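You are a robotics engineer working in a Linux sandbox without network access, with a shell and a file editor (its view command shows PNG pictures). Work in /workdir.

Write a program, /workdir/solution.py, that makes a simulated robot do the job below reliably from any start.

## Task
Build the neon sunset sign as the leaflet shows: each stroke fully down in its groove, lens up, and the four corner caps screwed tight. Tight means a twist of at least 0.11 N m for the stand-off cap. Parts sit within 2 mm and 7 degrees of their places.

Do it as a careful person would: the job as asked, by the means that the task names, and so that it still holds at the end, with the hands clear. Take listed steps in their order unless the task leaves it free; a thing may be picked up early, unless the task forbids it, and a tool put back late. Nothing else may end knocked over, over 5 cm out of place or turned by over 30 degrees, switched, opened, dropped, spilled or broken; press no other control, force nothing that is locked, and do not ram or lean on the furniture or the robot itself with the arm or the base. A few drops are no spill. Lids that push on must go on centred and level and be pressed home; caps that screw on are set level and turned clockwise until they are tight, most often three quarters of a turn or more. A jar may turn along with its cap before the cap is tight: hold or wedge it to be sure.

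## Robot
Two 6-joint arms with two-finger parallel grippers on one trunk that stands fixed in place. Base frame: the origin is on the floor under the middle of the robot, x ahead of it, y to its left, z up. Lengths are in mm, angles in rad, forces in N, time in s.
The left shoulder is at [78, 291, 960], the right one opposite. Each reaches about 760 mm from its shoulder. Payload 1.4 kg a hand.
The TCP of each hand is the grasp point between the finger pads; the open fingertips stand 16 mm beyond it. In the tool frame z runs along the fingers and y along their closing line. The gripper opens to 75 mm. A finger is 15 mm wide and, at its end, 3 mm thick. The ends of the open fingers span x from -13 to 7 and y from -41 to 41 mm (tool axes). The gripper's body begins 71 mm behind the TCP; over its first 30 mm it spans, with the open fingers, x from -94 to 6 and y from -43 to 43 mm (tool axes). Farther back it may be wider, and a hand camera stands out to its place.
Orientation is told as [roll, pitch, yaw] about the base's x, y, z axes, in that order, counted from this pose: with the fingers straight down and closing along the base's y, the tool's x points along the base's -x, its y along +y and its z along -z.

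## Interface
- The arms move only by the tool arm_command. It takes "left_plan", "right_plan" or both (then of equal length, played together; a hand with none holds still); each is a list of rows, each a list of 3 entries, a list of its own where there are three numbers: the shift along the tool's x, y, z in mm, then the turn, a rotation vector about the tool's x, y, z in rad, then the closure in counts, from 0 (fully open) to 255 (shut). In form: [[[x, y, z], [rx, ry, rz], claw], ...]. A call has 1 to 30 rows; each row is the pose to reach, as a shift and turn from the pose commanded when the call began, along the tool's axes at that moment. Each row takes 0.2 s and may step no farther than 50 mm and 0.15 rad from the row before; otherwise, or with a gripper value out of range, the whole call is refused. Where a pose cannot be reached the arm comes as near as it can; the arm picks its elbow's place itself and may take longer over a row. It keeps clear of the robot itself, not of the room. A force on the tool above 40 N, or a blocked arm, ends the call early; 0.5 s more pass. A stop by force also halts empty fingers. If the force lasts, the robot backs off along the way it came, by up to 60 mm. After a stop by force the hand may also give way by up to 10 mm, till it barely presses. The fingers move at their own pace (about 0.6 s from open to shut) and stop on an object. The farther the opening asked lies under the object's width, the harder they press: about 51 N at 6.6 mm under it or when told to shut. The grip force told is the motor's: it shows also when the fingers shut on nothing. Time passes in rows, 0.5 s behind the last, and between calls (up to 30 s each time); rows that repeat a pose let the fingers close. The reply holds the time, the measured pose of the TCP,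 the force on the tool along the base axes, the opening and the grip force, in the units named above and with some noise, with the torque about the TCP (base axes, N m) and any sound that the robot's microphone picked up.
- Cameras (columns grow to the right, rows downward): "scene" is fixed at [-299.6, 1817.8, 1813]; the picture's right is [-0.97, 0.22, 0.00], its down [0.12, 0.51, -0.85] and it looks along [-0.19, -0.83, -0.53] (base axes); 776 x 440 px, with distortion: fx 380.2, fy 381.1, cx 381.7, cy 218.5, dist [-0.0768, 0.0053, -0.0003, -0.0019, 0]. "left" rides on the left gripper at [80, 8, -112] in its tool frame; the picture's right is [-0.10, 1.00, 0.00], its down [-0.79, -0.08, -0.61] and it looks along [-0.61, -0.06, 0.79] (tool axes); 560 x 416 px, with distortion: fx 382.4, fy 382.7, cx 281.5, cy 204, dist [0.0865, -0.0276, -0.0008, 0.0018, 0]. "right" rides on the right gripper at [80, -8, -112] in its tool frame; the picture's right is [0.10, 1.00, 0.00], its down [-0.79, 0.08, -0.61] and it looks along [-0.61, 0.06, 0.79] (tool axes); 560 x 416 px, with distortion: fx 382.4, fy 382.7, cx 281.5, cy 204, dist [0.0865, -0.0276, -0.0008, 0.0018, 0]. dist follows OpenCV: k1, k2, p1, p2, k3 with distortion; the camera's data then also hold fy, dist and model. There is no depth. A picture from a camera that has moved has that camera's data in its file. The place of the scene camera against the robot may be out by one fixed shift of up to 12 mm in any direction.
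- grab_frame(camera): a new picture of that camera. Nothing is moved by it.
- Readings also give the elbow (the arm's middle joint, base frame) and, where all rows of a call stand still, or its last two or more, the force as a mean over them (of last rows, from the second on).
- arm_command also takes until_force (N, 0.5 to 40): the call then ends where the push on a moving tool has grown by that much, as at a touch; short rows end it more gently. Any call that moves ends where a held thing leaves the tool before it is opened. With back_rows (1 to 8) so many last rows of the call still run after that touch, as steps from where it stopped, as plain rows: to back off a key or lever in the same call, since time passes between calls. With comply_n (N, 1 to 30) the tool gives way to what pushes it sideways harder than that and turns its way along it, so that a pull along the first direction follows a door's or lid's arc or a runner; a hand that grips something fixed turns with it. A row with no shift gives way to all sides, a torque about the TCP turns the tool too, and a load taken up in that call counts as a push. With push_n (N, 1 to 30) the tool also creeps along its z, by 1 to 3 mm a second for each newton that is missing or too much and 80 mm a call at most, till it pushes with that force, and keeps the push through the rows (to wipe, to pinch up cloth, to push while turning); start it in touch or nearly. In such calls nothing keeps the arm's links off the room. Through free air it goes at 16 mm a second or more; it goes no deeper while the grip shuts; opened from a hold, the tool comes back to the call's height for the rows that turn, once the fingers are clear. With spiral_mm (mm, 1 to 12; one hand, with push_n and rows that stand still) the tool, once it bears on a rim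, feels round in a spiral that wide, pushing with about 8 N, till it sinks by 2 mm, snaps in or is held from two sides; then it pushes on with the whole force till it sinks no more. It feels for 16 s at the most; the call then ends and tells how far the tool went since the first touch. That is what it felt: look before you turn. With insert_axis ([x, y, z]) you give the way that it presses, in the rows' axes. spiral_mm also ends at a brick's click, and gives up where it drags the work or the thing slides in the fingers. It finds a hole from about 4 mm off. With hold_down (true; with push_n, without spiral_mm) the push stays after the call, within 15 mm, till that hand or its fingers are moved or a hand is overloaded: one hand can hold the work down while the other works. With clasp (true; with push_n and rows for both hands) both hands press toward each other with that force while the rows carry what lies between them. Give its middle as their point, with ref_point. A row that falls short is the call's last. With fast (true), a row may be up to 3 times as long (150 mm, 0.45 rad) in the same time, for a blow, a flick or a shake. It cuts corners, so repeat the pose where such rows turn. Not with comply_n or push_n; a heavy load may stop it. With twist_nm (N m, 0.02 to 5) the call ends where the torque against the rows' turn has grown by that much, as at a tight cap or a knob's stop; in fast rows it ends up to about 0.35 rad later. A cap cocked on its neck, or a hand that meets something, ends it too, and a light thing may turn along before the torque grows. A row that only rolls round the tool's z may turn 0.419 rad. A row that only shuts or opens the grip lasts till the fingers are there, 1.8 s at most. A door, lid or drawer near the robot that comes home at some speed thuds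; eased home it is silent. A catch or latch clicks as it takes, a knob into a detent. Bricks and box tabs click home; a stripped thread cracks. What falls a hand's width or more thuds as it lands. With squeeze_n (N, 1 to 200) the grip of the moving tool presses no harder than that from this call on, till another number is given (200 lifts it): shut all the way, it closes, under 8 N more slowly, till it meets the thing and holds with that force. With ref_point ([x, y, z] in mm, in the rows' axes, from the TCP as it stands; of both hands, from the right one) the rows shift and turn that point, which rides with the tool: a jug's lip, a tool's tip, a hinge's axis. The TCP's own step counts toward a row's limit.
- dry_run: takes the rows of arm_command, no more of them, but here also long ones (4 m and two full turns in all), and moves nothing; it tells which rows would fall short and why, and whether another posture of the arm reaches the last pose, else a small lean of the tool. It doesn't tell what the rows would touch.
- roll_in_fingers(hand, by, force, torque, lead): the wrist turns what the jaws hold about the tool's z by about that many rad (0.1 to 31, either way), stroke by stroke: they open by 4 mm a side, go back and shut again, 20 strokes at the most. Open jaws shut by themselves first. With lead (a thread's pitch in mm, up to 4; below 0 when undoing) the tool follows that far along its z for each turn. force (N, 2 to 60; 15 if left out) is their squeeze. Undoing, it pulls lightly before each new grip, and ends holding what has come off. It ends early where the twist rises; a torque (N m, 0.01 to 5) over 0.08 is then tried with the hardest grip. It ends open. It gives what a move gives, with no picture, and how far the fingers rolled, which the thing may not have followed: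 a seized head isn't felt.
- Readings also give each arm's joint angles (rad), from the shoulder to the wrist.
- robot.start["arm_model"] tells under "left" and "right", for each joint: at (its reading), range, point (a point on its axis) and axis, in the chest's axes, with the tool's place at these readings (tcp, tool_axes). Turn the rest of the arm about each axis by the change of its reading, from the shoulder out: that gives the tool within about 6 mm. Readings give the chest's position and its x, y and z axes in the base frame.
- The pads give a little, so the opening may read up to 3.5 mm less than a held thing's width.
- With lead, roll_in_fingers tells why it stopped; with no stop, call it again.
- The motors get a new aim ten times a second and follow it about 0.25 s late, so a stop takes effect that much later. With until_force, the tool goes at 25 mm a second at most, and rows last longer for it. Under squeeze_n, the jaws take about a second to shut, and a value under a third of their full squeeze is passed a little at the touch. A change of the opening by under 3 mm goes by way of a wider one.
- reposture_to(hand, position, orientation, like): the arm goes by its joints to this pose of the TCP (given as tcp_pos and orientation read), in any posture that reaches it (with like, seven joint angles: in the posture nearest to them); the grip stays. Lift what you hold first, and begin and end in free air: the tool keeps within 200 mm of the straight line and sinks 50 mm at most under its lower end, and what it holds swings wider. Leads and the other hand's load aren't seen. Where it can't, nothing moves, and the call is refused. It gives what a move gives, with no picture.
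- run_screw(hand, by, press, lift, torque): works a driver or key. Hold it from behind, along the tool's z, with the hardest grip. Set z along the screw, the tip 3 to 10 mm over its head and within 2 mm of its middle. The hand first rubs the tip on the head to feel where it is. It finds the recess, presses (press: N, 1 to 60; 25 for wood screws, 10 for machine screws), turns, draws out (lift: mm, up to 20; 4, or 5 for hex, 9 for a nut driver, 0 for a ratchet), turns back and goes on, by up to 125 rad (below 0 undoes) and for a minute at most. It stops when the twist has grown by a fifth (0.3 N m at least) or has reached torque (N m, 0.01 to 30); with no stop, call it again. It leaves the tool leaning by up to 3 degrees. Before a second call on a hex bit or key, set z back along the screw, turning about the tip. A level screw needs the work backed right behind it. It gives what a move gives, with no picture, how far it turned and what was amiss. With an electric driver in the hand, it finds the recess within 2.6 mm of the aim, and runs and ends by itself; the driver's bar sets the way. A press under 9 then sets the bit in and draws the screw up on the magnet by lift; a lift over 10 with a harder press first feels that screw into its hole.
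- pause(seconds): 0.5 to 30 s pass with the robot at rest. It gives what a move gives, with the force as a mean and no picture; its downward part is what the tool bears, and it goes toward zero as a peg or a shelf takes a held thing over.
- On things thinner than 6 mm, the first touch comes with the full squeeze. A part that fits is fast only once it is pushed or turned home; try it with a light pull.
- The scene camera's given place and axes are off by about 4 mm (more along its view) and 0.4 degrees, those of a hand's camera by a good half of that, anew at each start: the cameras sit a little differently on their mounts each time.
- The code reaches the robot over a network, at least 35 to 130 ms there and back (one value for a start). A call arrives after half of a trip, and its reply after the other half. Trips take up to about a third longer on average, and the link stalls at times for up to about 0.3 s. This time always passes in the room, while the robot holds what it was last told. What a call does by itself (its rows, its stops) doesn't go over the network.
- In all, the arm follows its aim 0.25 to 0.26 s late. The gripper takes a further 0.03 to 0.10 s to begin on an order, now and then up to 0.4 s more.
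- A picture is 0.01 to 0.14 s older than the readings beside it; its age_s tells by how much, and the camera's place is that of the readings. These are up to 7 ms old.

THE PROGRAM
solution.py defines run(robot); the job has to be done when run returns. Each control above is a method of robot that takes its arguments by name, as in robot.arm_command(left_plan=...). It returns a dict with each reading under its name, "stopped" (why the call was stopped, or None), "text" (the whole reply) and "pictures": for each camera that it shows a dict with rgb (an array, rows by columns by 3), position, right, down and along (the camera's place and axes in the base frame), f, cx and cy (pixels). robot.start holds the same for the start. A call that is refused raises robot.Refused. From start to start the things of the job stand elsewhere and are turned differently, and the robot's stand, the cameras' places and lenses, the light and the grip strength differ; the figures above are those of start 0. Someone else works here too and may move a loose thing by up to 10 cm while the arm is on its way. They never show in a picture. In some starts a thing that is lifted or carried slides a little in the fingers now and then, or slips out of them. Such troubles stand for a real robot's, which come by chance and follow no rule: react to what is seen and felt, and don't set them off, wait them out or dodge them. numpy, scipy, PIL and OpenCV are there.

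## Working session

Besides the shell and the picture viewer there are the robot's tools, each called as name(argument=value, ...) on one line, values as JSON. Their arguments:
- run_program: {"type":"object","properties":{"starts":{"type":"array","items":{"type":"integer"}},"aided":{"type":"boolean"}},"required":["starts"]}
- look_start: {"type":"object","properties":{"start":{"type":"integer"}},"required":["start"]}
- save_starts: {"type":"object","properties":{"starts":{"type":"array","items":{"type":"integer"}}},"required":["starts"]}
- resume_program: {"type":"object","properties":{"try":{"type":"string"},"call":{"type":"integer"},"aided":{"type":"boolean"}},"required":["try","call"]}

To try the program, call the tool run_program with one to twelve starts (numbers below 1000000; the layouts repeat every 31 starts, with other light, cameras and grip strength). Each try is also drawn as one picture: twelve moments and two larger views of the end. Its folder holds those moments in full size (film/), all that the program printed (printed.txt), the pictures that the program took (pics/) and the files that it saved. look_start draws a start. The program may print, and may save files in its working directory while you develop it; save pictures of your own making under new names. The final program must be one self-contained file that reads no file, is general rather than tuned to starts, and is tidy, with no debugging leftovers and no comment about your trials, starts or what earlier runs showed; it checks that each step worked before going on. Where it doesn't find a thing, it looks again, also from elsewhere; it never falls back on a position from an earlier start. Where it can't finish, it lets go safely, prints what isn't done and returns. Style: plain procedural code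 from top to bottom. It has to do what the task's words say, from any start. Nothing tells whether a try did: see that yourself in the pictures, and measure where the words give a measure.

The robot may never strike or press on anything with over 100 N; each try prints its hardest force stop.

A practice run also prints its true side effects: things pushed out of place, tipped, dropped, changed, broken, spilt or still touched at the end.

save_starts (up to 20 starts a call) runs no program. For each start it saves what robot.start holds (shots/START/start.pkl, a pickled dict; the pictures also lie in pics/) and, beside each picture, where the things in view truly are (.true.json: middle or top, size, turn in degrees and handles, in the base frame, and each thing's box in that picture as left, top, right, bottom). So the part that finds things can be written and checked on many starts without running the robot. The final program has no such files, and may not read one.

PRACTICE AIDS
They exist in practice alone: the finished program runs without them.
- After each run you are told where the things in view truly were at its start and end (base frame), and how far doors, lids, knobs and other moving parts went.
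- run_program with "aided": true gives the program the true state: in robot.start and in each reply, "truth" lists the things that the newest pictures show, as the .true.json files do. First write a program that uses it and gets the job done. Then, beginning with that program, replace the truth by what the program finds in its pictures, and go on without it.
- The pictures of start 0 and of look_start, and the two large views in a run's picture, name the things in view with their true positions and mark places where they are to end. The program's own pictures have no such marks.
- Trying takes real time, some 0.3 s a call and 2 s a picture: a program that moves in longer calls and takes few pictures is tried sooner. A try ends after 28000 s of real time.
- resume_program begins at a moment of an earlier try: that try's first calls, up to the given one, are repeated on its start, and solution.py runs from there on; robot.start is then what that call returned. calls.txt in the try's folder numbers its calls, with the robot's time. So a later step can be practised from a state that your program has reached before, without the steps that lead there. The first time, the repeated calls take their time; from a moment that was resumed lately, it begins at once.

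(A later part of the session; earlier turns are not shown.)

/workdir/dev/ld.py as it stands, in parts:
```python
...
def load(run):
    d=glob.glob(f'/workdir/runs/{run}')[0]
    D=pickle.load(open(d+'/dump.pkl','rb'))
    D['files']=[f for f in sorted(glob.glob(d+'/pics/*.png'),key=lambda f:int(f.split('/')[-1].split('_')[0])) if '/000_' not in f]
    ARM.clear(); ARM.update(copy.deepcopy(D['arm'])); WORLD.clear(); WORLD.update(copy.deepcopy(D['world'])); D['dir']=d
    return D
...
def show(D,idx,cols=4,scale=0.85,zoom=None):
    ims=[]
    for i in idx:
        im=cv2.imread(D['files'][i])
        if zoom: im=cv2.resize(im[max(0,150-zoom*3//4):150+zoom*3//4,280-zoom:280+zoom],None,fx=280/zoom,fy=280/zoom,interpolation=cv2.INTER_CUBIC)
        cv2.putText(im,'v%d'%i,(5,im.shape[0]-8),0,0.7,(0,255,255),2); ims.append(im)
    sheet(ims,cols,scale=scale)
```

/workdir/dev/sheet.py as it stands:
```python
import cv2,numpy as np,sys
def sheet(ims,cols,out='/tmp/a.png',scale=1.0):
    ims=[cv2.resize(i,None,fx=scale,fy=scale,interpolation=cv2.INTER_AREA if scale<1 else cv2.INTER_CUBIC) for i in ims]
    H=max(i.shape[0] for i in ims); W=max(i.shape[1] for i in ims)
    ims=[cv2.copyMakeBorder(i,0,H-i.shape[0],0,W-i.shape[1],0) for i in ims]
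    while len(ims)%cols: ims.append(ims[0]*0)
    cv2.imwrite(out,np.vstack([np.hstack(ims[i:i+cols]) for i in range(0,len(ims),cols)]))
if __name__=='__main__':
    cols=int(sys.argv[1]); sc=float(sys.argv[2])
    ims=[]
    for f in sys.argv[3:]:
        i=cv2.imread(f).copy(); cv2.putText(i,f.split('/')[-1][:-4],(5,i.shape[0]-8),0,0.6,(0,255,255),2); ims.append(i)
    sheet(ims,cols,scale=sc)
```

```bash
cd /workdir/dev; cat src/p7_b_handle.py
```

```text
# ---------------------------------------------------------------- picking up and putting down

def holding(hand):
    held = ARM[hand]['held']
    return held is not None and -4.5 < ARM[hand]['width'] - GRASPS[held['kind']]['width'][held['grasp']] < 3


def held_pose(hand):
    return tool(hand) @ ARM[hand]['held']['grip']


def held_pixels(view):
    held = ARM[view['hand']]['held']
    return silhouette(view, held['kind'], held_pose(view['hand']), 4) if held else 0


def close_spread(thing):
    return np.diag(1 / np.square([30, 30, 1.5 if thing['askew'] else 0.7, 0.003, 0.003, 0.001 if thing['kind'] == 'cap' else 1.0]))


def refit(view, thing, reaches=(10, 7, 5, 3, 2)):
    """Corrects a thing's pose from close by; False if it isn't there as it was thought to be."""
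    kind, T = thing['kind'], thing['pose']
    fit = lying_cap_fit(view, T) if kind == 'fallen cap' else fit_thing(view, kind, T, close_spread(thing), reaches)
    if fit:  #DBG
        log('  refit', kind, (fit['pose'] - T)[:3, 3], math.degrees(wrap(yaw_of(fit['pose']) - yaw_of(T))), fit.get('hits'), fit['share'], fit.get('miss'))  #DBG
    if not fit or fit['share'] < 0.35:
        return thing['askew'] and overlap(view, kind, T)[0] > 0.35
    if COLOUR_OF[kind] == 'yellow' and fit['miss'] > 0.6 and not thing['askew']:
        rival = ray_fit(view, 'fallen ray' if kind == 'ray' else 'ray', fit['pose'], close_spread(thing))
        if rival and rival['miss'] < fit['miss'] - 0.2:
            return False
    thing['pose'] = fit['pose']
    return True


WALLS = {kind: stroke_mesh(kind, np.array([(side, z) for side in (4, -4) for z in (4, 6, 8, 10, 11)]), 0.5).reshape(-1, 3)
         for kind in LINES}


def squared_up(kind, grip, width):
    """A thing's pose in the tool's frame once the closing pads have turned and centred it."""
    if kind not in WALLS:
        return shifted(grip, (0, -grip[1, 3], 0))
    for _ in range(2):
        x, y, z = apply(grip, WALLS[kind]).T
        touched = (z < TIP[2]) & (x < FINGER[0, 1]) & (x > np.interp(-z, -FINGER[:, 0], FINGER[:, 2])) & (np.abs(y) < width / 2 + 8)
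        if touched.sum() > 3:
            points = np.c_[x, y, z][touched]
            turns = [turned(np.eye(4), angle * grip[:3, 2], points.mean(0)) for angle in np.radians(np.arange(-12, 12.1, 0.25))]
            turn = min(turns, key=lambda turn: np.ptp(apply(turn, points)[:, 1]))
            across = apply(turn, points)[:, 1]
            grip = shifted(turn @ grip, (0, -(across.max() + across.min()) / 2, 0))
    return grip


def see_grip(view):
    """Measures how the held thing lies in the fingers; False if it has slid there too far for that."""
    held, at = ARM[view['hand']]['held'], true_pose(view['hand'], view['joints'])
    if held['kind'] not in CREASES:
        return True
    T, pads, mesh = at @ held['taken'], at @ pose(TIP), MESHES[held['kind']]
    firm, slid = (fit_thing(view, held['kind'], T, stiffness_about(T, pads, spread), reaches) for spread, reaches in (
        ((0.2, 0.2, 0.03, 0.001, 0.001, 0.002), (5, 3, 2, 2)), ((1, 0.2, 0.3, 0.001, 0.02, 0.002), (12, 9, 6, 4, 3, 2, 2))))
    log('  grip', *[fit and ((inverse(at) @ fit['pose'] - held['taken'])[:3, 3].round(1).tolist(), round(float(fit['share']), 2), round(float(fit['miss']), 2)) for fit in (firm, slid)])  #DBG
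    if (slid and slid['miss'] < min(firm['miss'] - 0.35 if firm else 1.0, 1.0)
            and norm(apply(slid['pose'], mesh) - apply(T, mesh)).mean() > 2.2):
        held['grip'] = held['taken'] = inverse(at) @ slid['pose']
        log('SLID')  #DBG
    elif slid and held['kind'] == 'cap' and slid['miss'] < min(firm['miss'] if firm else 1.0, 1.0):
        held['grip'] = inverse(at) @ slid['pose']
    elif firm and firm['share'] > 0.4:
        held['grip'] = inverse(at) @ firm['pose']
    inner = cv2.erode(silhouette(view, held['kind'], at @ held['grip']), np.ones((3, 3), np.uint8)) & view['free']
    shown = (inner & colour_mask(view, COLOUR_OF[held['kind']])).sum() / max(inner.sum(), 1)
    log('  shown', shown, held.get('shown'), 'SLIPPED' if shown <= held.get('shown', 0) - 0.35 else '')  #DBG
    return shown > held.setdefault('shown', shown) - 0.35


def let_go(hand, room):
    """Opens the fingers by this much, and wider where there is space for that, and leaves upward."""
    unload(hand)
    maps, width, held = height_maps(), ARM[hand]['width'] + room, ARM[hand]['held']
    if held:
        draw_thing(maps[0], held['kind'], held_pose(hand))
    for _ in range(3):
        width += 3 * (clearance(maps, raised(tool(hand), 4), hand_points(hand, width + 7)) > 0)
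    set_grip(hand, width)
    ARM[hand]['held'] = None
    rise(hand, 38)


def find_dropped(hand):
    """Looks for the thing that this hand has lost."""
    kind, below = ARM[hand]['held']['kind'], apply(tool(hand), TIP) * [1, 1, 0] + [0, 0, TABLE_Z + 15]
    log('DROPPED', kind, below, ARM[hand]['width'])  #DBG
    ARM[hand]['held'] = None
    set_grip(hand, ARM[hand]['width'] + PICK_ROOM)
    rise(hand, 30)
    search(kind, below)


def pick(plan):
    """Takes a thing as planned; False, with what is known brought up to date, where that fails."""
    hand, thing, grasp = plan['hand'], plan['thing'], plan['grasp']
    kind, (degrees, wider, _) = thing['kind'], SKEWS[plan['skew']]
    table, hold = GRASPS[kind], skewed(kind, grasp, degrees)
    opening = table['width'][grasp] + PICK_ROOM + wider + 6 * thing['askew']
    park(OTHER[hand])
    travel(hand, within_reach(hand, raised(thing['pose'] @ hold, 40)), claw_for(opening))
    for height, reaches, allowed in ((40, (10, 7, 5, 3, 2), 12), (15, (6, 4, 3, 2), 5)):
        if height < 40:
            settle(hand, raised(thing['pose'] @ hold, height), 3, 5, 0.03, 2)
        view, expected = look(hand), thing['pose']
        if not refit(view, thing, reaches):
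            forget(thing)
            if not take_in(view, kind):
                search(kind, expected[:3, 3])
            return False
        if norm((thing['pose'] - expected)[:3, 3]) > allowed or abs(wrap(yaw_of(thing['pose']) - yaw_of(expected))) > 0.25:
            return False
    goal = thing['pose'] @ hold
    if settle(hand, goal, 2.2, 1.2, 0.025) or norm(miss_of(hand, goal)[0] * [1, 1, 1.6]) < 4.5:
        set_grip(hand, 0, squeeze_n=200)
    grip = squared_up(kind, inverse(tool(hand)) @ goal @ inverse(table['pose'][grasp]), table['width'][grasp])
    ARM[hand]['held'] = dict(thing, grasp=grasp, grip=grip, taken=grip)
    log('closed', ARM[hand]['width'], WORLD['reply'][hand + '_grasp_force'], 'level', thing['pose'][2, 3], 'miss', miss_of(hand, goal)[0])  #DBG
    if not holding(hand) or miss_of(hand, goal)[0][2] < -3.8:
        blame(thing, hand, grasp)
        let_go(hand, max(4, opening - ARM[hand]['width']))
        return False
    forget(thing)
    see_grip(look(hand))
    return True


def carry(hand, T):
    """Brings the held thing to the pose T; False, after a search for it, if it is lost on the way."""
    park(OTHER[hand])
    for _ in range(2):
        if travel(hand, within_reach(hand, T @ inverse(ARM[hand]['held']['grip']))) or not holding(hand):
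            break
    if not holding(hand):
        find_dropped(hand)
    return holding(hand)


def put_down(hand, place):
    """Sets the held thing down on the table."""
    held = ARM[hand]['held']
    if not carry(hand, raised(place, 9)):
        return
    see_grip(look(hand))
    goal, lag = place @ inverse(held['grip']), lag_of(hand)
    drive(hand, [pushing(hand, raised(goal, height), apply(goal, TIP), (0, 0, -force), lag)
                 for height, force in ((5, 0), (2, 0), (-1, 0.5), (-3, 1.2), (-3, 1.2))])
    log('DOWN', held['kind'], (held_pose(hand) - place)[:3, 3])  #DBG
    thing = dict(new_thing(held['kind'], levelled(held_pose(hand), TABLE_Z)), moves=held['moves'] + 1, troubles=held['troubles'])
    let_go(hand, PICK_ROOM)
    WORLD['things'].append(thing)


def set_aside(hand, onward=None):
    """Puts the held thing on a free place, from where it can be taken by a grasp of low onward cost."""
    held = ARM[hand]['held']
    grasps = np.arange(len(GRASPS[held['kind']]['cost']))
    first = {other: np.where((grasps == held['grasp']) & (other == hand), 0, np.inf) for other in HANDS}
    plan = staging_plan(held, first, onward or any_grasp(held['kind'])) or staging_plan(held, first, first)
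    put_down(hand, plan['place'] if plan else held['pose'])


def move_away(thing, avoid):
    """Takes a thing to a place outside of an area of the map; False if no way to do that is seen."""
    maps = height_maps()
    picks = {hand: pick_costs(hand, thing, maps) for hand in HANDS}
    plan = staging_plan(thing, {hand: picks[hand][0] for hand in HANDS}, any_grasp(thing['kind']), avoid)
    log('AWAY', thing['kind'], thing['pose'][:2, 3], plan and plan['place'][:2, 3])  #DBG
    if plan and pick(dict(plan, thing=thing, skew=picks[plan['hand']][1][plan['grasp']])):
        put_down(plan['hand'], plan['place'])
    return plan is not None


def can_pick(thing, maps):
    return any(np.isfinite(pick_costs(hand, thing, maps)[0]).any() for hand in HANDS)


# ---------------------------------------------------------------- getting at what lies too far off or too close to others

# The jib serves as a rake.  This is its corner, with x along its long side and its foot turned back toward y.
HOOK = flat_pose(*-LINE_MIDDLES['jib'], 0, math.atan2(*-LINES['jib'][0][::-1]))
# The steps of a pull with it, in its own frame; the hand rises as it comes in.
RAKE_STROKE = 70.0
RAKE_STEPS = np.array([HOOK @ pose((-RAKE_STROKE * share, 0, 0), (0, 0.25 * share, 0)) @ inverse(HOOK)
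                       for share in np.linspace(0.1, 1, 10)])


def outline_of(thing):
    return apply(thing['pose'], MESHES[thing['kind']][::2, ::5].reshape(-1, 3))


def gap_to_board(boards, points):
    """How far some points lie outside of the board at these poses, at the least."""
    local = (points - boards[..., None, :3, 3]) @ boards[..., :3, :2]
    return (np.abs(local) - BOARD_HALF).max(-1).min(-1)


def raking_ways(hand, thing, maps):
    """For each grasp of the jib the cost of hooking it behind a thing, and the jib's pose for that."""
    table, line = GRASPS['jib'], apply(thing['pose'], MESHES[thing['kind']].mean(1)) * [1, 1, 0]
    costs, places = np.full(len(table['cost']), np.inf), np.zeros(table['pose'].shape)
    middle, points = line.mean(0), line[2:-2:max(2, len(line) // 8)] if len(line) > 8 else line[:1]
    outward = (middle - SHOULDER[hand])[:2]
    if (thing['kind'] == 'jib' or any(GROOVES[groove][0] == 'jib' for groove in WORLD['filled'])
            or norm(outward) < 600 or hand != nearer_hand(middle)):
        return costs, places
    # With the hook raised a little the hand leans more, and so reaches farther.
    hooks, awkward = map(np.array, zip(*[
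        (pose((0, 0, max(3, 1.5 + 72 * lean)), (0, 0, math.atan2(outward[1], outward[0]) + turn))
         @ pose((0.67 * aside + short, -aside, 0), (0, -lean, 0)) @ inverse(HOOK),
         aside / 30 + abs(short - 18) / 20 + abs(turn) + 25 * lean)
        for turn in np.radians(range(-30, 31, 10)) for aside in range(14, 31, 4)
        for short in (12, 15, 18, 23, 30) for lean in (0, 0.035, 0.07)]))
    poses = np.concatenate([shifted(hooks, point + [0, 0, TABLE_Z]) for point in points])
    penalties = np.concatenate([awkward + norm(point - middle) / 15 for point in points])
    outline = stroke_mesh('jib', np.array([[8.0, 0], [4, 0], [0, 0], [-4, 0], [-8, 0]])).reshape(-1, 3)
    free = clearance(maps[:1] * 2, poses, (outline, outline[:1] + [0, 0, 4])) > 1
    poses, penalties, holds = poses[free], penalties[free], inverse(HOOK) @ table['pose']
    for grasp in np.nonzero(((holds @ [*TIP, 1])[:, 0] < -50) & (holds[:, 0, 2] > 0.5) & free.any())[0]:
        best = np.argsort(penalties + reach_costs(hand, poses @ table['pose'][grasp]))[:600]
        start, later = (pose_costs(hand, poses[best] @ step @ table['pose'][grasp], np.full(len(best), 12), maps)
                        for step in (np.eye(4), RAKE_STEPS[2]))
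        total = penalties[best] + start + 0.1 * later
        costs[grasp], places[grasp] = total.min(), poses[best[total.argmin()]]
    return costs, places


def rake(thing):
    """Draws a thing nearer, with the loose jib for a hook; False where that can't be done."""
    def finish(hand, _):
        return raking_ways(hand, thing, height_maps(things_but(*known('jib'))))[0] - 3

    hand = nearer_hand(thing['pose'][:3, 3])
    pull = RAKE_STROKE * unit((SHOULDER[hand] - thing['pose'][:3, 3]) * [1, 1, 0])
    if gap_to_board(WORLD['board'], outline_of(thing) + pull) < 0 or not np.isfinite(finish(hand, None)).any():
        return False
    if fetch('jib', finish) is None:
        return False
    held, seen = ARM[hand]['held'], thing['pose']
    place = raking_ways(hand, thing, height_maps())[1][held['grasp']]
    log('RAKE', thing['kind'], seen[:2, 3], place[:3, 3], lean_of(place))  #DBG
    if carry(hand, raised(place, 24)):
        view = look(hand)
        see_grip(view)
        if refit(dict(view, free=view['free'] & (1 - held_pixels(view))), thing):
            place, hold = shifted(place, (thing['pose'] - seen)[:3, 3]), inverse(held['grip'])
            settle(hand, within_reach(hand, place @ hold), 3, 2.5, 0.03, 4)
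            look(hand)  #DBG
            if miss_of(hand, place @ hold)[0][2] > -7:
                lag = lag_of(hand)
                drive(hand, [pushing(hand, T, T[:3, 3], np.zeros(3), lag) for T in place @ RAKE_STEPS @ hold])
                look(hand)  #DBG
                drive(hand, [shifted(aim(hand), -0.08 * pull)])
                thing['pose'] = shifted(thing['pose'], 0.8 * pull)
            rise(hand, 35)
        set_aside(hand)
        forget(thing)
        search(thing['kind'], thing['pose'][:3, 3])
    return True


def room_for(thing, maps):
    """Points on a hand that takes a thing in the best way, or else rakes it in; None if neither can be done."""
    kind, ways = thing['kind'], []
    for hand in HANDS:
        costs, skews = pick_costs(hand, thing, maps)
        ways.append((costs.min(), hand, thing['pose'] @ skewed(kind, costs.argmin(), SKEWS[skews[costs.argmin()]][0])))
        costs, places = raking_ways(hand, thing, maps)
        ways.append((100 + costs.min(), hand, places[costs.argmin()] @ GRASPS['jib']['pose'][costs.argmin()]))
    cost, hand, T = min(ways, key=lambda way: way[0])
    return apply(T, np.vstack(hand_points(hand, 44))) if np.isfinite(cost) else None


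def clear_round(thing):
    """Moves away a neighbour that keeps the hands from a thing; False if that wouldn't help."""
    room = room_for(thing, height_maps([thing]))
    if room is None:
        return False
    area = np.zeros(MAP_SHAPE, np.uint8)
    fill_hull(area, cells_of(np.vstack([room[room[:, 2] < thing['pose'][2, 3] + 28], outline_of(thing)])))
    near, avoid = cv2.dilate(area, disc(22)), cv2.dilate(area, disc(60))
    others = [other for other in things_but(thing) if at_pixels(near, cells_of(outline_of(other))).any()]
    others.sort(key=lambda other: not can_pick(thing, height_maps(things_but(other))))
    return any(move_away(other, avoid) for other in others)
```

```bash
cd /workdir/dev; cat src/p4_motion.py; cat src/dbg.py; cat ld.py | head -80
```

```text
# ---------------------------------------------------------------- moving

SHUT = 255
# With its elbow straighter than this an arm swings for a while after a move.
SWINGING_ELBOW = 1.3


def claw_for(width):
    return int(np.clip(round(SHUT * (1 - width / FULL_OPENING)), 0, SHUT))


def take_readings(reply):
    for hand in HANDS:
        T = pose(reply[hand + '_tcp_pos'])
        T[:3, :3] = Rotation.from_euler('xyz', reply[hand + '_orientation']).as_matrix() @ FINGERS_DOWN
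        ARM[hand].update(read=T, joints=backward(hand, T), width=reply[hand + '_width'])
    WORLD['time'] = reply['t']  #DBG
    WORLD['reply'] = {k: v for k, v in reply.items() if k not in ('pictures', 'truth')}  #DBG


def tool(hand):
    """Where the TCP is."""
    return true_pose(hand, ARM[hand]['joints'])


def aim(hand):
    """Where the TCP was last told to be."""
    return true_pose(hand, backward(hand, ARM[hand]['aim']))


def within_a_row(A, B):
    step = inverse(A) @ B
    return max(norm(step[:3, 3]) / 48, norm(turn_of(step)) / 0.14)


def drive(hand, path, claw=None, **options):
    """Plays a list of true poses; True where it ran to its end."""
    arm = ARM[hand]
    arm['claw'] = arm['claw'] if claw is None else claw
    aims, rows = [arm['aim']] + list(forward(hand, readings_for(hand, np.array(path)))), []
    for A, B in zip(aims, aims[1:]):
        count = max(1, math.ceil(within_a_row(A, B) / (3 if options.get('fast') else 1)))
        rows += [blend(A, B, (i + 1) / count) for i in range(count)]
    joints = backward(hand, np.array(aims))
    arm['swinging'] |= joints[-8:, 2].min() < SWINGING_ELBOW and np.ptp(joints, axis=0).max() > 0.012
    while rows:
        steps = [inverse(arm['aim']) @ T for T in rows[:30]]
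        count = next((i for i, step in enumerate(steps) if norm(turn_of(step)) > 2.7), len(steps))
        plan = [[step[:3, 3].tolist(), turn_of(step).tolist(), arm['claw']] for step in steps[:count]]
        arm['aim'], rows = rows[count - 1], rows[count:]
        reply = WORLD['robot'].arm_command(**{hand + '_plan': plan}, **options)
        take_readings(reply)
        trace('drive', reply, plan)  #DBG
        arm['stop'] = reply['stopped'] or ''
        if arm['stop'] or 'out of reach' in reply['text']:
            log('STOPPED', reply['stopped'])  #DBG
            arm.update(aim=arm['read'], adrift=True)
            return False
    return True


def calm(hand):
    """Waits till the arm has stopped swinging."""
    for seconds in (0.5, 0.8) * 3 if ARM[hand]['swinging'] else ():
        before = apply(tool(hand), TIP)
        take_readings(WORLD['robot'].pause(seconds=seconds))
        WORLD['calls'] += 1  #DBG
        log('  calm', apply(tool(hand), TIP) - before, ARM[hand]['joints'][2]) if norm(apply(tool(hand), TIP) - before) > 0.7 else 0  #DBG
        if norm(apply(tool(hand), TIP) - before) < 0.7:
            break
    ARM[hand]['swinging'] = False


def anchor(hand):
    """After a stop the arm's own aim isn't known; in free air this sets it anew."""
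    arm, robot = ARM[hand], WORLD['robot']
    if arm['adrift']:
        angles = Rotation.from_matrix(arm['aim'][:3, :3] @ FINGERS_DOWN).as_euler('xyz')
        try:
            reply = robot.reposture_to(hand=hand, position=arm['aim'][:3, 3].tolist(), orientation=angles.tolist(),
                                       like=np.insert(arm['joints'], 2, 0).tolist())
        except robot.Refused:
            log('REFUSED anchor')  #DBG
            return
        take_readings(reply)
        trace('anchor', reply, None)  #DBG
        arm['adrift'] = False


def set_grip(hand, width, **options):
    return drive(hand, [aim(hand)], claw_for(width), **options)


def unload(hand):
    """Takes all but a little of the push off the tool; slowly, or the arm would spring up."""
    start, now = aim(hand), tool(hand)
    end = pushing(hand, now, apply(now, TIP), (0, 0, -0.6), 0)
    drive(hand, [blend(start, end, share) for share in (0.22, 0.44, 0.62, 0.77, 0.88, 0.96, 1)])


def rise(hand, height):
    return drive(hand, [within_reach(hand, raised(tool(hand), share * height + 3)) for share in (0, 0.15, 0.4, 0.7, 1)])


def lag_of(hand):
    """How far the joints' aims lie beyond the joints."""
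    return backward(hand, ARM[hand]['aim']) - ARM[hand]['joints']


def pushing(hand, T, point, force, lag):
    """The aim at which the soft arm, with its tool held at the pose T, pushes with a force at a point."""
    joints = readings_for(hand, T)
    local = inverse(true_pose(hand, joints)) @ [*point, 1]
    levers = (true_pose(hand, joints + 0.001 * np.eye(6)) @ local)[:, :3] - point
    joints = joints + lag + levers @ force / JOINT_STIFFNESS
    joints[2] = max(joints[2], STRAIGHTEST_ELBOW)
    return true_pose(hand, np.clip(joints, JOINT_LOW + 0.01, JOINT_HIGH - 0.01))


def miss_of(hand, goal):
    """How far the fingertips are from their place at the goal, and the turn that is left."""
    now = tool(hand)
    return apply(goal, TIP) - apply(now, TIP), turn_of(goal @ inverse(now))


def settle(hand, goal, level, height, turn=0.02, tries=6):
    """Creeps up to a pose until it is within these distances of it, sideways and in height."""
    for attempt in range(tries + 1):
        calm(hand)
        shift, twist = miss_of(hand, goal)
        log('  settle', shift, np.degrees(twist), (aim(hand) - tool(hand))[:3, 3].round())  #DBG
        beside = norm(shift[:2]) > level or norm(twist) > turn
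        there, held_up = not beside and abs(shift[2]) < height, norm((aim(hand) - tool(hand))[:3, 3]) > 22
        if there or attempt == tries or attempt and held_up:
            return there
        # Small corrections to the side would upset the height, through the joints' friction.
        end = goal if beside or norm(shift) > 8 else raised(tool(hand), shift[2])
        start, end = aim(hand), pushing(hand, end, end[:3, 3], np.zeros(3), lag_of(hand))
        shares = (0.1, 0.3, 0.52, 0.72, 0.87, 0.96, 1) if norm(shift) > 8 else (0.5, 0.85, 1)
        if not drive(hand, [blend(start, end, share) for share in shares]):
            return False


def look(hand):
    """A new view from this hand's camera."""
    calm(hand)
    reply = WORLD['robot'].grab_frame(camera=hand)
    view = make_view(hand, reply['pictures'][hand], ARM[hand]['joints'], ARM[hand]['width'])
    WORLD['truth'] = reply.get('truth')  #DBG
    keep_view(view, reply['pictures'][hand])  #DBG
    return view


def swing(hand, start, end):
    """Poses along the joints' own way from start to end, nowhere lower than the straight line."""
    first, last = readings_for(hand, start), readings_for(hand, end)
    fine = true_pose(hand, first + np.linspace(0, 1, 11)[:, None] * (last - first))
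    count = math.ceil(10.5 * max(within_a_row(A, B) for A, B in zip(fine, fine[1:])) + 1e-6)
    shares = np.linspace(0, 1, count + 1)[1:]
    path = true_pose(hand, first + shares[:, None] * (last - first))
    path[:, 2, 3] = np.maximum(path[:, 2, 3], start[2, 3] + shares * (end[2, 3] - start[2, 3]))
    return list(path)


def eased(path):
    """The same way, with its speed run up and down over a second, in which an arm's swing cancels out."""
    last = len(path) - 1
    marks = np.convolve(np.pad(np.arange(last + 1.0), 4, 'edge'), np.ones(5), 'valid')[1:] / 5
    return [blend(path[int(mark)], path[min(int(mark) + 1, last)], mark % 1) for mark in marks]

import pickle, time, copy  #DBG
VIEWS = []  #DBG
TRACE = []  #DBG
def log(*a):  #DBG
    line = ' '.join(str(x) for x in ['[%.0f c%d v%d]' % (WORLD.get('time', 0), WORLD.get('calls', 0), len(VIEWS) - 1)] + [np.round(x, 2).tolist() if isinstance(x, (np.ndarray, float, np.floating)) else x for x in a])  #DBG
    open('log.txt', 'a').write(line + '\n')  #DBG
def trace(tag, reply, plans):  #DBG
    TRACE.append((tag, {k: v for k, v in reply.items() if k not in ('pictures', 'truth')}, {h: ARM[h]['aim'].copy() for h in HANDS}))  #DBG
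    WORLD['calls'] = WORLD.get('calls', 0) + 1  #DBG
    extra = [l for l in reply['text'].split('\n') if l and not l.startswith(('left_', 'right_', 'chest', 't:', 'stops so far')) and 'joints allow' not in l]  #DBG
    if extra: log('TEXT', *extra)  #DBG
def snapshot():  #DBG
    return copy.deepcopy(dict(arm={h: dict(ARM[h], held=ARM[h]['held'] and dict(ARM[h]['held'], view=None)) for h in HANDS}, world={k: v for k, v in WORLD.items() if k not in ('robot', 'table', 'unseen', 'fixtures', 'misses', 'reply', 'truth', 'views')}))  #DBG
def keep_view(view, picture):  #DBG
    WORLD['calls'] = WORLD.get('calls', 0) + 1  #DBG
    view['n'] = len(VIEWS)  #DBG
    s = snapshot()  #DBG
    for h in HANDS: s['arm'][h]['sights'] = [0] * len(s['arm'][h]['sights'])  #DBG
    VIEWS.append(dict(hand=view['hand'], joints=view['joints'], width=view['width'], picture={k: v for k, v in picture.items() if k != 'rgb'}, state=s, truth=WORLD.get('truth')))  #DBG
def dump():  #DBG
    pickle.dump(dict(views=VIEWS, trace=TRACE, arm={h: dict(ARM[h], held=None) for h in HANDS}, world={k: v for k, v in WORLD.items() if k not in ('robot', 'views')}), open('dump.pkl', 'wb'))  #DBG
def off_seat(T, groove, board=None):  #DBG
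    d = inverse((WORLD['board'] if board is None else board) @ seat_of(groove)) @ T  #DBG
    if d[0, 0] < 0: d = pose(turn=(0, 0, math.pi)) @ d  #DBG
    return np.r_[d[:3, 3], np.degrees(turn_of(d))]  #DBG
def true_near(place):  #DBG
    things = [t for t in WORLD.get('truth') or [] if 'board' not in t['name']]  #DBG
    t = min(things, key=lambda t: norm(np.array(t['centre']) - place), default=None)  #DBG
    return t and (t['name'], t['centre'], t.get('yaw'), t.get('tilt'), t.get('foot_top_z'))  #DBG
def true_board():  #DBG
    return [(t['centre'][:2], t['yaw']) for t in WORLD.get('truth') or [] if 'board' in t['name']]  #DBG
import lib,glob,pickle,cv2,numpy as np,json,re,copy
from lib import *
from sheet import sheet
np.set_printoptions(linewidth=200,suppress=True)
lib.log=lambda *a: print(*[np.round(x, 2).tolist() if isinstance(x, (np.ndarray, float, np.floating)) else x for x in a])
def load(run):
    d=glob.glob(f'/workdir/runs/{run}')[0]
    D=pickle.load(open(d+'/dump.pkl','rb'))
    D['files']=[f for f in sorted(glob.glob(d+'/pics/*.png'),key=lambda f:int(f.split('/')[-1].split('_')[0])) if '/000_' not in f]
    ARM.clear(); ARM.update(copy.deepcopy(D['arm'])); WORLD.clear(); WORLD.update(copy.deepcopy(D['world'])); D['dir']=d
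    return D
def getview(D,i,final=False):
    v=D['views'][i]; pic=dict(v['picture']); pic['rgb']=cv2.imread(D['files'][i])[...,::-1]
    if not final:
        s=copy.deepcopy(v['state']); ARM.update(s['arm']); WORLD.update(s['world'])
    w=make_view(v['hand'],pic,v['joints'],v['width']); w['n']=i
    return w
def bgr(view): return view['rgb'][...,::-1].copy()
def crop(view,c,r,z,gamma=1.0):
    M=np.array([[z,0,-z*(c[0]-r[0])],[0,z,-z*(c[1]-r[1])]],float)
    im=cv2.warpAffine(bgr(view),M,(int(2*r[0]*z),int(2*r[1]*z)),flags=cv2.INTER_CUBIC)
    im=(255*(im/255.)**gamma).astype(np.uint8)
    return im,lambda p:(np.asarray(p)-np.array(c)+r)*z
def dots(im,P,col=(0,255,255),r=1):
    for p in np.reshape(P,(-1,2)):
        if abs(p).max()<5000: cv2.circle(im,(int(p[0]*8),int(p[1]*8)),int(r*8),col,-1,cv2.LINE_AA,3)
def draw(im,v,kind,T,f=lambda p:p,col=(0,255,255),r=1,sunk=False):
    rel=inverse(v['camera'])@T; p,d,a,b=(SUNK_CREASES if sunk else CREASES)[kind].transpose(1,0,2); s=inverse(rel)[:3,3]-p
    dots(im,f(to_pixels(v,apply(rel,p[((a*s).sum(1)>0)!=((b*s).sum(1)>0)]))),col,r)
KN={'neon sun':'sun','neon ray':'ray','neon hull':'hull','neon mainsail':'mainsail','neon jib':'jib','long neon wave':'long wave','short neon wave':'short wave','neon gull':'gull','stand-off cap':'cap'}
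def truth(s):
    th={}
    for c in ['scene','left','right']:
        for t in json.load(open(f'/workdir/shots/{int(s)%31}/pics/000_{c}.true.json'))['things']: th[(t['name'],tuple(t['centre']))]=t
    return list(th.values())
def show(D,idx,cols=4,scale=0.85,zoom=None):
    ims=[]
    for i in idx:
        im=cv2.imread(D['files'][i])
        if zoom: im=cv2.resize(im[max(0,150-zoom*3//4):150+zoom*3//4,280-zoom:280+zoom],None,fx=280/zoom,fy=280/zoom,interpolation=cv2.INTER_CUBIC)
        cv2.putText(im,'v%d'%i,(5,im.shape[0]-8),0,0.7,(0,255,255),2); ims.append(im)
    sheet(ims,cols,scale=scale)
```

```bash
cd /workdir/runs/027_start57; ls | head; grep -n "PLAN\|STUD\|pick\|PICK\|grip\|TURNING" log.txt | cut -c1-220 | head -80
```

```text
calls.txt
dump.pkl
film
film.png
log.txt
pics
printed.txt
solution.py
23:[129 c83 v33] PLAN cap ('right', 1.6, [404.0, -296.0, 740.0], 'tilt', 32, 'skew', 0, '')
31:[145 c90 v36]   grip ([-0.4, 0.1, -0.0], 1.0, 0.25) ([-0.5, 0.1, 0.0], 1.0, 0.15)
42:[182 c108 v42] PLAN fallen cap ('right', 0.8, [480.0, -300.0, 740.0], 'tilt', 32, 'skew', 0, '')
51:[201 c119 v46]   grip ([0.1, 0.0, 0.0], 0.24, 1.21) ([2.0, 0.0, 0.0], 0.29, 1.19)
59:[222 c130 v49] PLAN cap ('right', 2.2, [364.0, 162.0, 740.0], 'tilt', 50, 'skew', 0, '')
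68:[238 c139 v52]   grip ([-0.8, 0.0, -0.0], 0.91, 0.67) ([-1.1, 0.0, -0.0], 0.97, 0.17)
79:[274 c157 v58] PLAN fallen cap ('right', 0.7, [458.0, -340.0, 740.0], 'tilt', 32, 'skew', 0, '')
88:[290 c167 v62]   grip None ([2.5, 0.0, 0.2], 0.27, 1.21)
107:[337 c193 v69]   grip ([-0.1, 0.2, -0.0], 0.68, 0.62) ([-0.1, 0.2, -0.0], 0.68, 0.62)
109:[341 c195 v70]   grip ([-0.1, 0.3, -0.0], 0.84, 0.57) ([-0.1, 0.3, -0.0], 0.81, 0.56)
120:[364 c210 v73]   grip ([0.1, 0.1, 0.0], 0.87, 0.43) ([-0.1, 0.1, -0.0], 0.87, 0.39)
122:[368 c212 v74]   grip ([0.2, 0.1, 0.0], 0.61, 0.69) ([0.7, 0.1, 0.1], 0.79, 0.51)
133:[383 c223 v77]   grip ([0.3, -0.0, 0.0], 0.26, 1.15) ([0.5, 0.1, -0.0], 0.56, 0.83)
135:[387 c225 v78]   grip ([0.3, -0.1, 0.0], 0.24, 1.27) ([1.2, 0.0, 0.2], 0.58, 0.76)
148:[407 c239 v81]   grip ([-0.2, 0.3, -0.0], 0.07, 1.41) ([-1.6, 0.1, 0.0], 0.54, 0.84)
150:[410 c241 v82]   grip ([-0.2, 0.3, -0.0], 0.07, 1.39) ([-1.7, 0.2, -0.0], 0.62, 0.75)
161:[426 c252 v85]   grip ([-0.2, -0.0, -0.0], 0.57, 0.78) ([-0.7, -0.1, 0.2], 0.57, 0.76)
163:[430 c254 v86]   grip ([-0.1, -0.0, -0.0], 0.83, 0.54) ([0.0, 0.0, -0.1], 0.81, 0.53)
174:[449 c266 v89]   grip ([0.2, -0.1, 0.0], 0.47, 1.04) ([0.4, 0.0, -0.0], 0.57, 0.87)
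177:[455 c270 v90]   grip ([0.3, -0.2, 0.0], 0.36, 1.09) ([0.8, -0.0, 0.1], 0.49, 0.85)
201:[534 c312 v96] STUD 2
202:[534 c312 v96] PLAN cap ('left', 1.7, [507.0, 425.0, 740.0], 'tilt', 22, 'skew', 0, '')
210:[547 c320 v99]   grip ([0.0, 0.0, 0.0], 1.0, 0.33) ([-0.0, 0.0, 0.0], 0.97, 0.33)
212:[553 c323 v100]   grip ([-0.0, -0.1, -0.0], 0.76, 0.68) ([0.4, -0.0, 0.1], 0.81, 0.62)
227:[582 c338 v101] TURNING 2 left [15.0, 144.0] 3.41
284:[757 c433 v108] STUD 3
285:[757 c433 v108] PLAN cap ('left', 9.0, [505.0, 352.0, 740.0], 'tilt', 50, 'skew', 0, '')
296:[777 c448 v110] PLAN cap ('left', 9.1, [412.0, 496.0, 740.0], 'tilt', 50, 'skew', 0, '')
304:[793 c457 v112] PLAN cap ('left', 9.1, [508.0, 347.0, 740.0], 'tilt', 50, 'skew', 0, '')
310:[812 c468 v116] PLAN cap ('left', 9.0, [517.0, 375.0, 740.0], 'tilt', 50, 'skew', 0, '')
318:[828 c477 v118] PLAN cap ('left', 9.0, [514.0, 384.0, 739.0], 'tilt', 50, 'skew', 0, '')
324:[850 c488 v122] PLAN cap ('left', 9.0, [536.0, 350.0, 740.0], 'tilt', 50, 'skew', 0, '')
332:[866 c497 v124] PLAN cap ('left', 9.1, [533.0, 358.0, 739.0], 'tilt', 50, 'skew', 0, '')
338:[888 c508 v128] PLAN cap ('left', 9.0, [590.0, 276.0, 740.0], 'tilt', 50, 'skew', 0, '')
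346:[902 c517 v130] PLAN cap ('left', 9.1, [581.0, 283.0, 739.0], 'tilt', 50, 'skew', 0, '')
354:[924 c530 v134] PLAN cap ('left', 3.1, [607.0, 269.0, 740.0], 'tilt', 29, 'skew', 0, [340.0, -224.0])
366:[942 c545 v137]   grip ([0.3, 0.1, 0.0], 0.83, 0.49) ([0.4, 0.1, 0.1], 0.83, 0.38)
368:[949 c548 v138]   grip ([0.4, 0.1, 0.0], 0.78, 0.6) ([0.5, 0.0, 0.1], 0.81, 0.49)
371:[955 c552 v138] PLAN cap ('right', 1.8, [340.0, -223.0, 740.0], 'tilt', 15, 'skew', 0, '')
379:[969 c560 v141]   grip ([-0.4, 0.1, -0.0], 0.82, 0.66) ([-0.8, 0.1, -0.0], 0.97, 0.34)
381:[975 c563 v142]   grip ([-0.3, 0.1, -0.0], 0.94, 0.5) ([-0.4, 0.2, 0.0], 0.88, 0.42)
393:[996 c574 v143] TURNING 3 right [15.0, 148.0] 2.44
```

```bash
cd /workdir/runs/027_start57; sed -n 284,356p log.txt | cut -c1-200; cd /workdir/dev; cat > t2.py <<'E'
from ld import *
D=load('027_start57')
show(D,[109,110,111,112,117,118,123,124],cols=4,scale=0.7)
E
python3 t2.py
```

```text
[757 c433 v108] STUD 3
[757 c433 v108] PLAN cap ('left', 9.0, [505.0, 352.0, 740.0], 'tilt', 50, 'skew', 0, '')
[763 c437 v108]   calm [5.11, -1.19, 3.11] 1.64
[765 c439 v109]   refit cap [2.5, -7.86, 0.23] 0.0 15 0.38 1.12
[765 c439 v109]   settle [9.37, -7.11, -21.08] [0.04, -1.16, 0.24] [7.0, 1.0, 4.0]
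[767 c440 v109]   settle [-5.21, -1.76, -4.99] [0.16, 0.93, -0.09] [2.0, -1.0, -1.0]
[768 c441 v109]   settle [-3.31, 0.05, -0.85] [0.05, 0.37, -0.1] [-2.0, -1.0, -2.0]
[768 c442 v110]   refit cap [0.65, 2.76, -0.72] -0.0 33 0.82 0.42
[768 c442 v110]   settle [-2.66, 2.81, -16.57] [0.04, 0.36, -0.1] [-2.0, -1.0, -2.0]
[770 c443 v110]   settle [-0.16, 1.83, -1.48] [0.02, 0.3, -0.19] [-2.0, 1.0, -4.0]
[771 c444 v110]   settle [0.55, 1.69, 1.19] [-0.02, 0.17, -0.25] [-1.0, 1.0, -3.0]
[772 c445 v110] closed 0.0 38.8 level 739.51 miss [0.45, 1.59, 1.75]
[777 c448 v110] PLAN cap ('left', 9.1, [412.0, 496.0, 740.0], 'tilt', 50, 'skew', 0, '')
[783 c450 v111]   refit cap [-2.16, 1.79, -0.28] -0.0 37 0.92 0.43
[783 c450 v111]   settle [-3.57, 1.2, -27.57] [-0.27, -0.03, 0.24] [-1.0, -1.0, -2.0]
[785 c451 v111]   settle [0.57, 0.45, -0.17] [0.05, -0.27, -0.14] [-1.0, -0.0, -2.0]
[785 c452 v112]   refit cap [-0.61, 0.89, -0.25] 0.0 37 0.92 0.43
[785 c452 v112]   settle [-0.05, 1.35, -15.42] [0.01, -0.32, -0.14] [-1.0, -0.0, -2.0]
[787 c453 v112]   settle [1.09, -0.08, 0.03] [-0.03, -0.04, -0.22] [-0.0, -0.0, -2.0]
[788 c454 v112] closed 0.0 34.8 level 739.47 miss [0.55, -0.57, -0.17]
[793 c457 v112] PLAN cap ('left', 9.1, [508.0, 347.0, 740.0], 'tilt', 50, 'skew', 0, '')
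[796 c459 v113]   take_in cap []
[796 c459 v113] SEARCH cap [508.15, 346.81, 739.51]
[802 c462 v114]   take_in cap [('cap', [437.0, 472.0, 740.0], 0.79), ('cap', [462.0, 306.0, 740.0], 0.84), ('cap', [515.0, 378.0, 740.0], 0.82), ('gull', [691.0, 442.0, 740.0], 0.48)]
[806 c465 v115]   inspect 0.96 0.78 -0.06 0.92 [510.61, 379.57, 740.0] -8.37 ('stand-off cap', [486.0, 396.0, 747.0], -52.0, 0, [740.0, 754.0])
[812 c468 v116]   inspect 0.97 0.77 -0.18 0.72 [517.99, 373.76, 740.0] 66.63 ('neon ray', [545.0, 366.0, 748.0], 148.0, 0, [740.0, 755.0])
[812 c468 v116] PLAN cap ('left', 9.0, [517.0, 375.0, 740.0], 'tilt', 50, 'skew', 0, '')
[818 c470 v117]   refit cap [-2.88, 7.33, -0.32] 0.0 35 0.88 0.48
[818 c470 v117]   settle [-3.45, 7.95, -28.02] [-0.31, -0.07, -0.35] [-1.0, 1.0, -3.0]
[820 c471 v117]   settle [0.5, 0.44, 0.28] [-0.07, 0.0, 0.25] [-0.0, 1.0, -3.0]
[820 c472 v118]   refit cap [-0.44, 1.04, -0.44] 0.0 35 0.88 0.43
[820 c472 v118]   settle [0.06, 1.48, -15.17] [-0.1, -0.02, 0.25] [-0.0, 1.0, -3.0]
[822 c473 v118]   settle [0.11, -0.32, 0.44] [-0.07, -0.08, 0.23] [-0.0, 1.0, -2.0]
[823 c474 v118] closed 0.1 38.1 level 739.24 miss [-0.34, -0.24, 0.06]
[828 c477 v118] PLAN cap ('left', 9.0, [514.0, 384.0, 739.0], 'tilt', 50, 'skew', 0, '')
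[834 c479 v119]   take_in cap []
[834 c479 v119] SEARCH cap [513.65, 383.72, 739.24]
[840 c482 v120]   take_in cap [('fallen cap', [438.0, 471.0, 740.0], 0.76), ('cap', [462.0, 307.0, 740.0], 0.82), ('cap', [534.0, 354.0, 740.0], 0.84)]
[844 c485 v121]   inspect 0.97 0.78 -0.04 0.96 [530.75, 352.93, 740.0] -8.98 ('neon ray', [545.0, 366.0, 748.0], 148.0, 0, [740.0, 755.0])
[850 c488 v122]   inspect 0.95 0.8 -0.06 0.8 [536.66, 348.51, 740.0] 78.02 ('neon ray', [545.0, 366.0, 748.0], 148.0, 0, [740.0, 755.0])
[850 c488 v122] PLAN cap ('left', 9.0, [536.0, 350.0, 740.0], 'tilt', 50, 'skew', 0, '')
[857 c490 v123]   refit cap [-2.81, 6.64, -0.12] 0.0 36 0.9 0.42
[857 c490 v123]   settle [-3.16, 5.83, -28.29] [-0.39, 0.05, -0.08] [-0.0, -1.0, -3.0]
[859 c491 v123]   settle [-0.34, 1.44, 0.4] [0.19, -0.13, -0.11] [-1.0, 1.0, -3.0]
[859 c492 v124]   refit cap [-0.75, 1.85, -0.66] 0.0 37 0.92 0.41
[859 c492 v124]   settle [-1.09, 3.29, -15.26] [0.16, -0.15, -0.11] [-1.0, 1.0, -3.0]
[861 c493 v124]   settle [-0.18, 0.16, -0.33] [0.1, -0.13, -0.1] [-1.0, 1.0, -3.0]
[862 c494 v124] closed 0.0 38.8 level 739.22 miss [-0.72, -0.73, -0.13]
[866 c497 v124] PLAN cap ('left', 9.1, [533.0, 358.0, 739.0], 'tilt', 50, 'skew', 0, '')
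[872 c499 v125]   take_in cap []
[872 c499 v125] SEARCH cap [532.81, 358.2, 739.22]
[878 c502 v126]   take_in cap [('cap', [463.0, 307.0, 740.0], 0.81), ('cap', [585.0, 279.0, 740.0], 0.83), ('gull', [693.0, 445.0, 740.0], 0.53)]
[882 c505 v127]   inspect 0.96 0.79 0.2 0.58 [581.0, 278.7, 740.0] 13.92 ('neon ray', [591.0, 272.0, 748.0], 6.0, 0, [740.0, 755.0])
[888 c508 v128]   inspect 0.94 0.81 -0.21 0.28 [589.84, 273.59, 740.0] 34.92 ('neon ray', [591.0, 272.0, 748.0], 6.0, 0, [740.0, 755.0])
[888 c508 v128] PLAN cap ('left', 9.0, [590.0, 276.0, 740.0], 'tilt', 50, 'skew', 0, '')
[893 c510 v129]   refit cap [-8.58, 6.58, -0.28] 0.0 35 0.88 0.44
[893 c510 v129]   settle [-9.11, 6.2, -28.59] [-0.07, 0.07, -0.3] [-0.0, -0.0, -3.0]
[895 c511 v129]   settle [-0.82, 1.54, -0.82] [0.14, 0.04, 0.02] [-1.0, 1.0, -4.0]
[895 c512 v130]   refit cap [-0.32, 0.43, -0.66] 0.0 38 0.95 0.32
[895 c512 v130]   settle [-1.14, 1.97, -16.48] [0.11, 0.03, 0.02] [-1.0, 1.0, -4.0]
[897 c513 v130]   settle [-0.07, -1.22, 0.93] [0.02, 0.08, -0.07] [-2.0, -0.0, -3.0]
[898 c514 v130] closed 0.1 38.5 level 739.06 miss [0.12, -1.32, 1.24]
[902 c517 v130] PLAN cap ('left', 9.1, [581.0, 283.0, 739.0], 'tilt', 50, 'skew', 0, '')
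[907 c519 v131]   take_in cap []
[907 c519 v131] SEARCH cap [580.76, 282.71, 739.06]
[912 c522 v132]   take_in cap [('cap', [592.0, 268.0, 740.0], 0.58), ('mainsail', [711.0, 431.0, 740.0], 0.66)]
[916 c524 v132]   calm [-0.53, -0.08, -0.86] 0.89
[917 c526 v133]   inspect 0.95 0.79 -0.09 0.87 [594.49, 265.58, 740.0] -14.7 ('neon ray', [591.0, 272.0, 748.0], 6.0, 0, [740.0, 755.0])
[922 c528 v133]   calm [-1.23, 0.37, -1.2] 0.64
[924 c530 v134]   inspect 0.94 0.81 -0.03 0.93 [605.84, 270.14, 740.0] -65.7 ('neon ray', [591.0, 272.0, 748.0], 6.0, 0, [740.0, 755.0])
[924 c530 v134] PLAN cap ('left', 3.1, [607.0, 269.0, 740.0], 'tilt', 29, 'skew', 0, [340.0, -224.0])
[928 c532 v134]   calm [3.96, 0.23, 3.65] 1.1
[930 c534 v135]   refit cap [-9.49, 0.46, 0.17] 0.0 39 0.98 0.29
```

View /tmp/a.png

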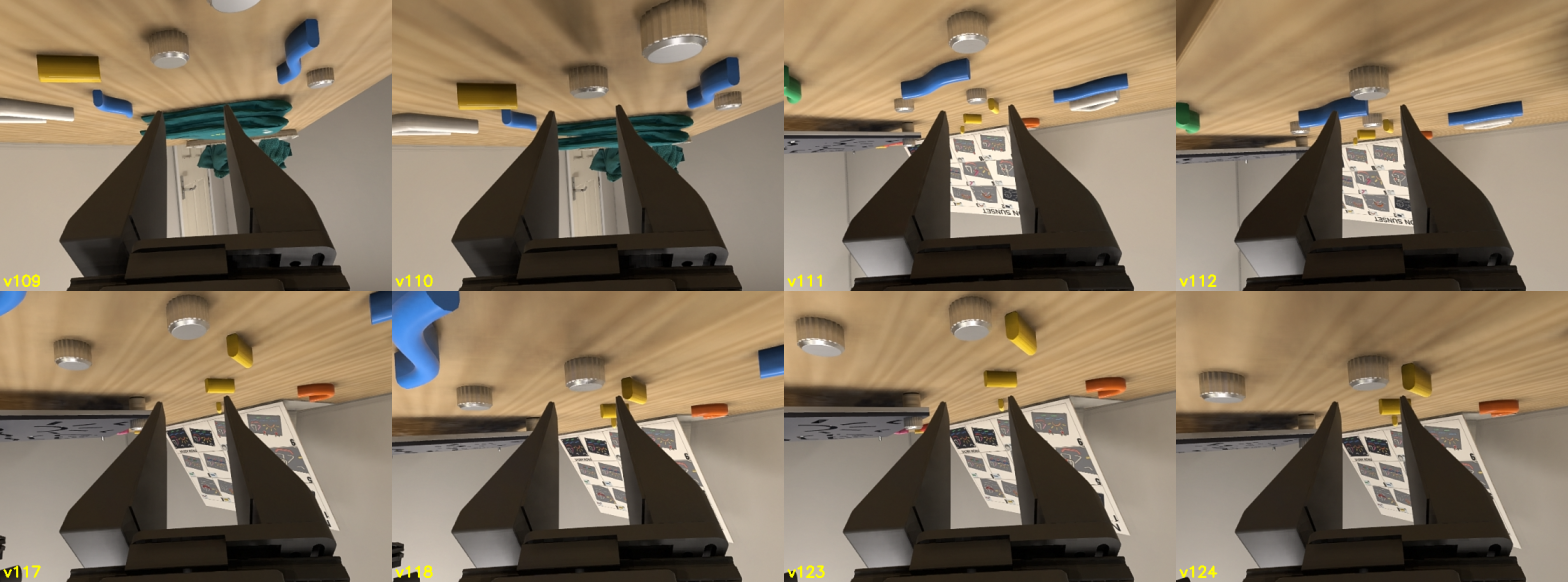

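```bash
cd /workdir/dev; sed -n 1,140p src/p1_geom.py
```

```text
"""Builds the neon sunset sign: sixteen strokes into their grooves, then four screw caps.

The arms' readings are some degrees off, so the grooved board serves as a calibration
target.  Every grasp and every insertion is aimed with the hand's own camera and is
checked in a picture afterwards.  Lengths are in mm; poses are 4 x 4 matrices.
"""
import math

import cv2
import numpy as np
from scipy.optimize import least_squares
from scipy.spatial.transform import Rotation

# ---------------------------------------------------------------- poses

FINGERS_DOWN = np.diag([-1.0, 1.0, -1.0])


def pose(place=(0, 0, 0), turn=(0, 0, 0)):
    """The pose with this place and this rotation vector."""
    T = np.eye(4)
    T[:3, :3] = cv2.Rodrigues(np.array(turn, float))[0]
    T[:3, 3] = place
    return T


def flat_pose(x, y, z, yaw):
    return pose((x, y, z), (0, 0, yaw))


def inverse(T):
    out = np.eye(4)
    out[:3, :3] = T[:3, :3].T
    out[:3, 3] = -T[:3, 3] @ T[:3, :3]
    return out


def apply(T, points):
    return np.asarray(points, float) @ T[:3, :3].T + T[:3, 3]


def turn_of(T):
    return Rotation.from_matrix(T[:3, :3]).as_rotvec()


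def yaw_of(T):
    return math.atan2(T[1, 0], T[0, 0])


def lean_of(T):
    """The angle in degrees between a pose's z axis and the upright."""
    return math.degrees(math.acos(np.clip(T[2, 2], -1, 1)))


def wrap(angle):
    return (angle + math.pi) % (2 * math.pi) - math.pi


def norm(vectors):
    return np.linalg.norm(vectors, axis=-1)


def unit(vectors):
    return vectors / (norm(vectors)[..., None] + 1e-9)


def shifted(T, shift):
    return pose(shift) @ T


def raised(T, height):
    return shifted(T, (0, 0, height))


def turned(T, turn, about):
    """The pose T turned by a rotation vector (base axes) about a point."""
    return pose(about, turn) @ pose(-np.asarray(about, float)) @ T


def blend(A, B, share):
    step = inverse(A) @ B
    return A @ pose(step[:3, 3] * share, turn_of(step) * share)


def tool_pose(tip, yaw, tilt, side=0.0):
    """The TCP's pose with the fingertips at tip, leaning by tilt toward the heading yaw."""
    T = pose(tip, (0, 0, yaw)) @ pose(turn=(0, -tilt, 0)) @ pose(turn=(side, 0, 0))
    T[:3, :3] = T[:3, :3] @ FINGERS_DOWN
    return T @ pose(-TIP)


# ---------------------------------------------------------------- the kit

TABLE_Z = 740.0
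BOARD_Z = 770.0
BOARD_HALF = np.array([170.0, 120.0])
GROOVE_DEPTH = 4.4
GROOVE_HALF_WIDTH = 4.5
STUDS = np.array([[-153.0, -103.0], [153.0, -103.0], [-153.0, 103.0], [153.0, 103.0]])
STUD_RADIUS, STUD_HEIGHT = 3.0, 9.7
CAP_RADIUS, CAP_TOP_RADIUS, CAP_HEIGHT = 11.4, 9.5, 14.0
STROKE_HEIGHT = 15.0
PROFILE = np.array([[3.2, 0], [4, 1.3], [4, 11], [3.46, 13], [2, 14.46], [0, 15],
                    [-2, 14.46], [-3.46, 13], [-4, 11], [-4, 1.3], [-3.2, 0]])
SUNK_PROFILE = np.vstack([[[3.9, 3.7], [4, 3.9]], PROFILE[2:-2], [[-4, 3.9], [-3.9, 3.7]]])


def rounded(corners, radius):
    """A polyline with its corners rounded."""
    corners = np.array(corners, float)
    line = [corners[0]]
    for a, b, c in zip(corners, corners[1:], corners[2:]):
        u, v = unit(a - b), unit(c - b)
        half = math.acos(u @ v) / 2
        middle = b + unit(u + v) * radius / math.sin(half)
        first = b + u * radius / math.tan(half) - middle
        sweep = (2 * half - math.pi) * np.sign(u[0] * v[1] - u[1] * v[0])
        angles = math.atan2(first[1], first[0]) + np.linspace(0, sweep, 9)
        line += list(middle + radius * np.c_[np.cos(angles), np.sin(angles)])
    return np.array(line + [corners[-1]])


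def wave(half_length, swing):
    x = np.linspace(-1, 1, 41)
    return np.c_[half_length * x, swing * np.sin(math.pi * x)]


def arc(radius):
    angles = np.linspace(math.pi + 0.012, -0.012, 41)
    return radius * np.c_[np.cos(angles), np.sin(angles)]


# Each groove's middle line; its stroke is half a millimetre shorter at either end.
LINES = {
    'sun': arc(35.9),
    'ray': np.array([[-17.5, 0], [17.5, 0]]),
    'hull': rounded([[-13.3, 22.5], [0, 0], [64.05, 0], [81.2, 21.85]], 9.9),
    'mainsail': rounded([[0, 74.45], [0, 0], [53.95, 0], [21.75, 58.35]], 7.3),
    'jib': rounded([[40.25, 60.4], [0, 0], [38.45, 0]], 7.1),
    'long wave': wave(40.35, 4.85),
```

```bash
cd /workdir/runs; for d in 02[4-7]_*; do grep -h -A14 "PLAN cap" $d/log.txt | grep "PLAN cap\|closed" | awk -v d=$d '/PLAN/{match($0,/tilt., [0-9]+/); t=substr($0,RSTART+7,RLENGTH-7); next} /closed/{print t, ($5<10?"EMPTY":"ok")}'; done | sort -n | uniq -c
```

```text
     14 0 ok
      9 8 ok
     25 15 ok
      6 22 ok
      1 24 ok
      8 29 ok
      7 32 ok
      1 35 ok
      7 50 EMPTY
      6 50 okgrep: 026_start43/log.txt: No such file or directory
grep: 026_start46/log.txt: No such file or directory
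grep: 026_start57/log.txt: No such file or directory
```

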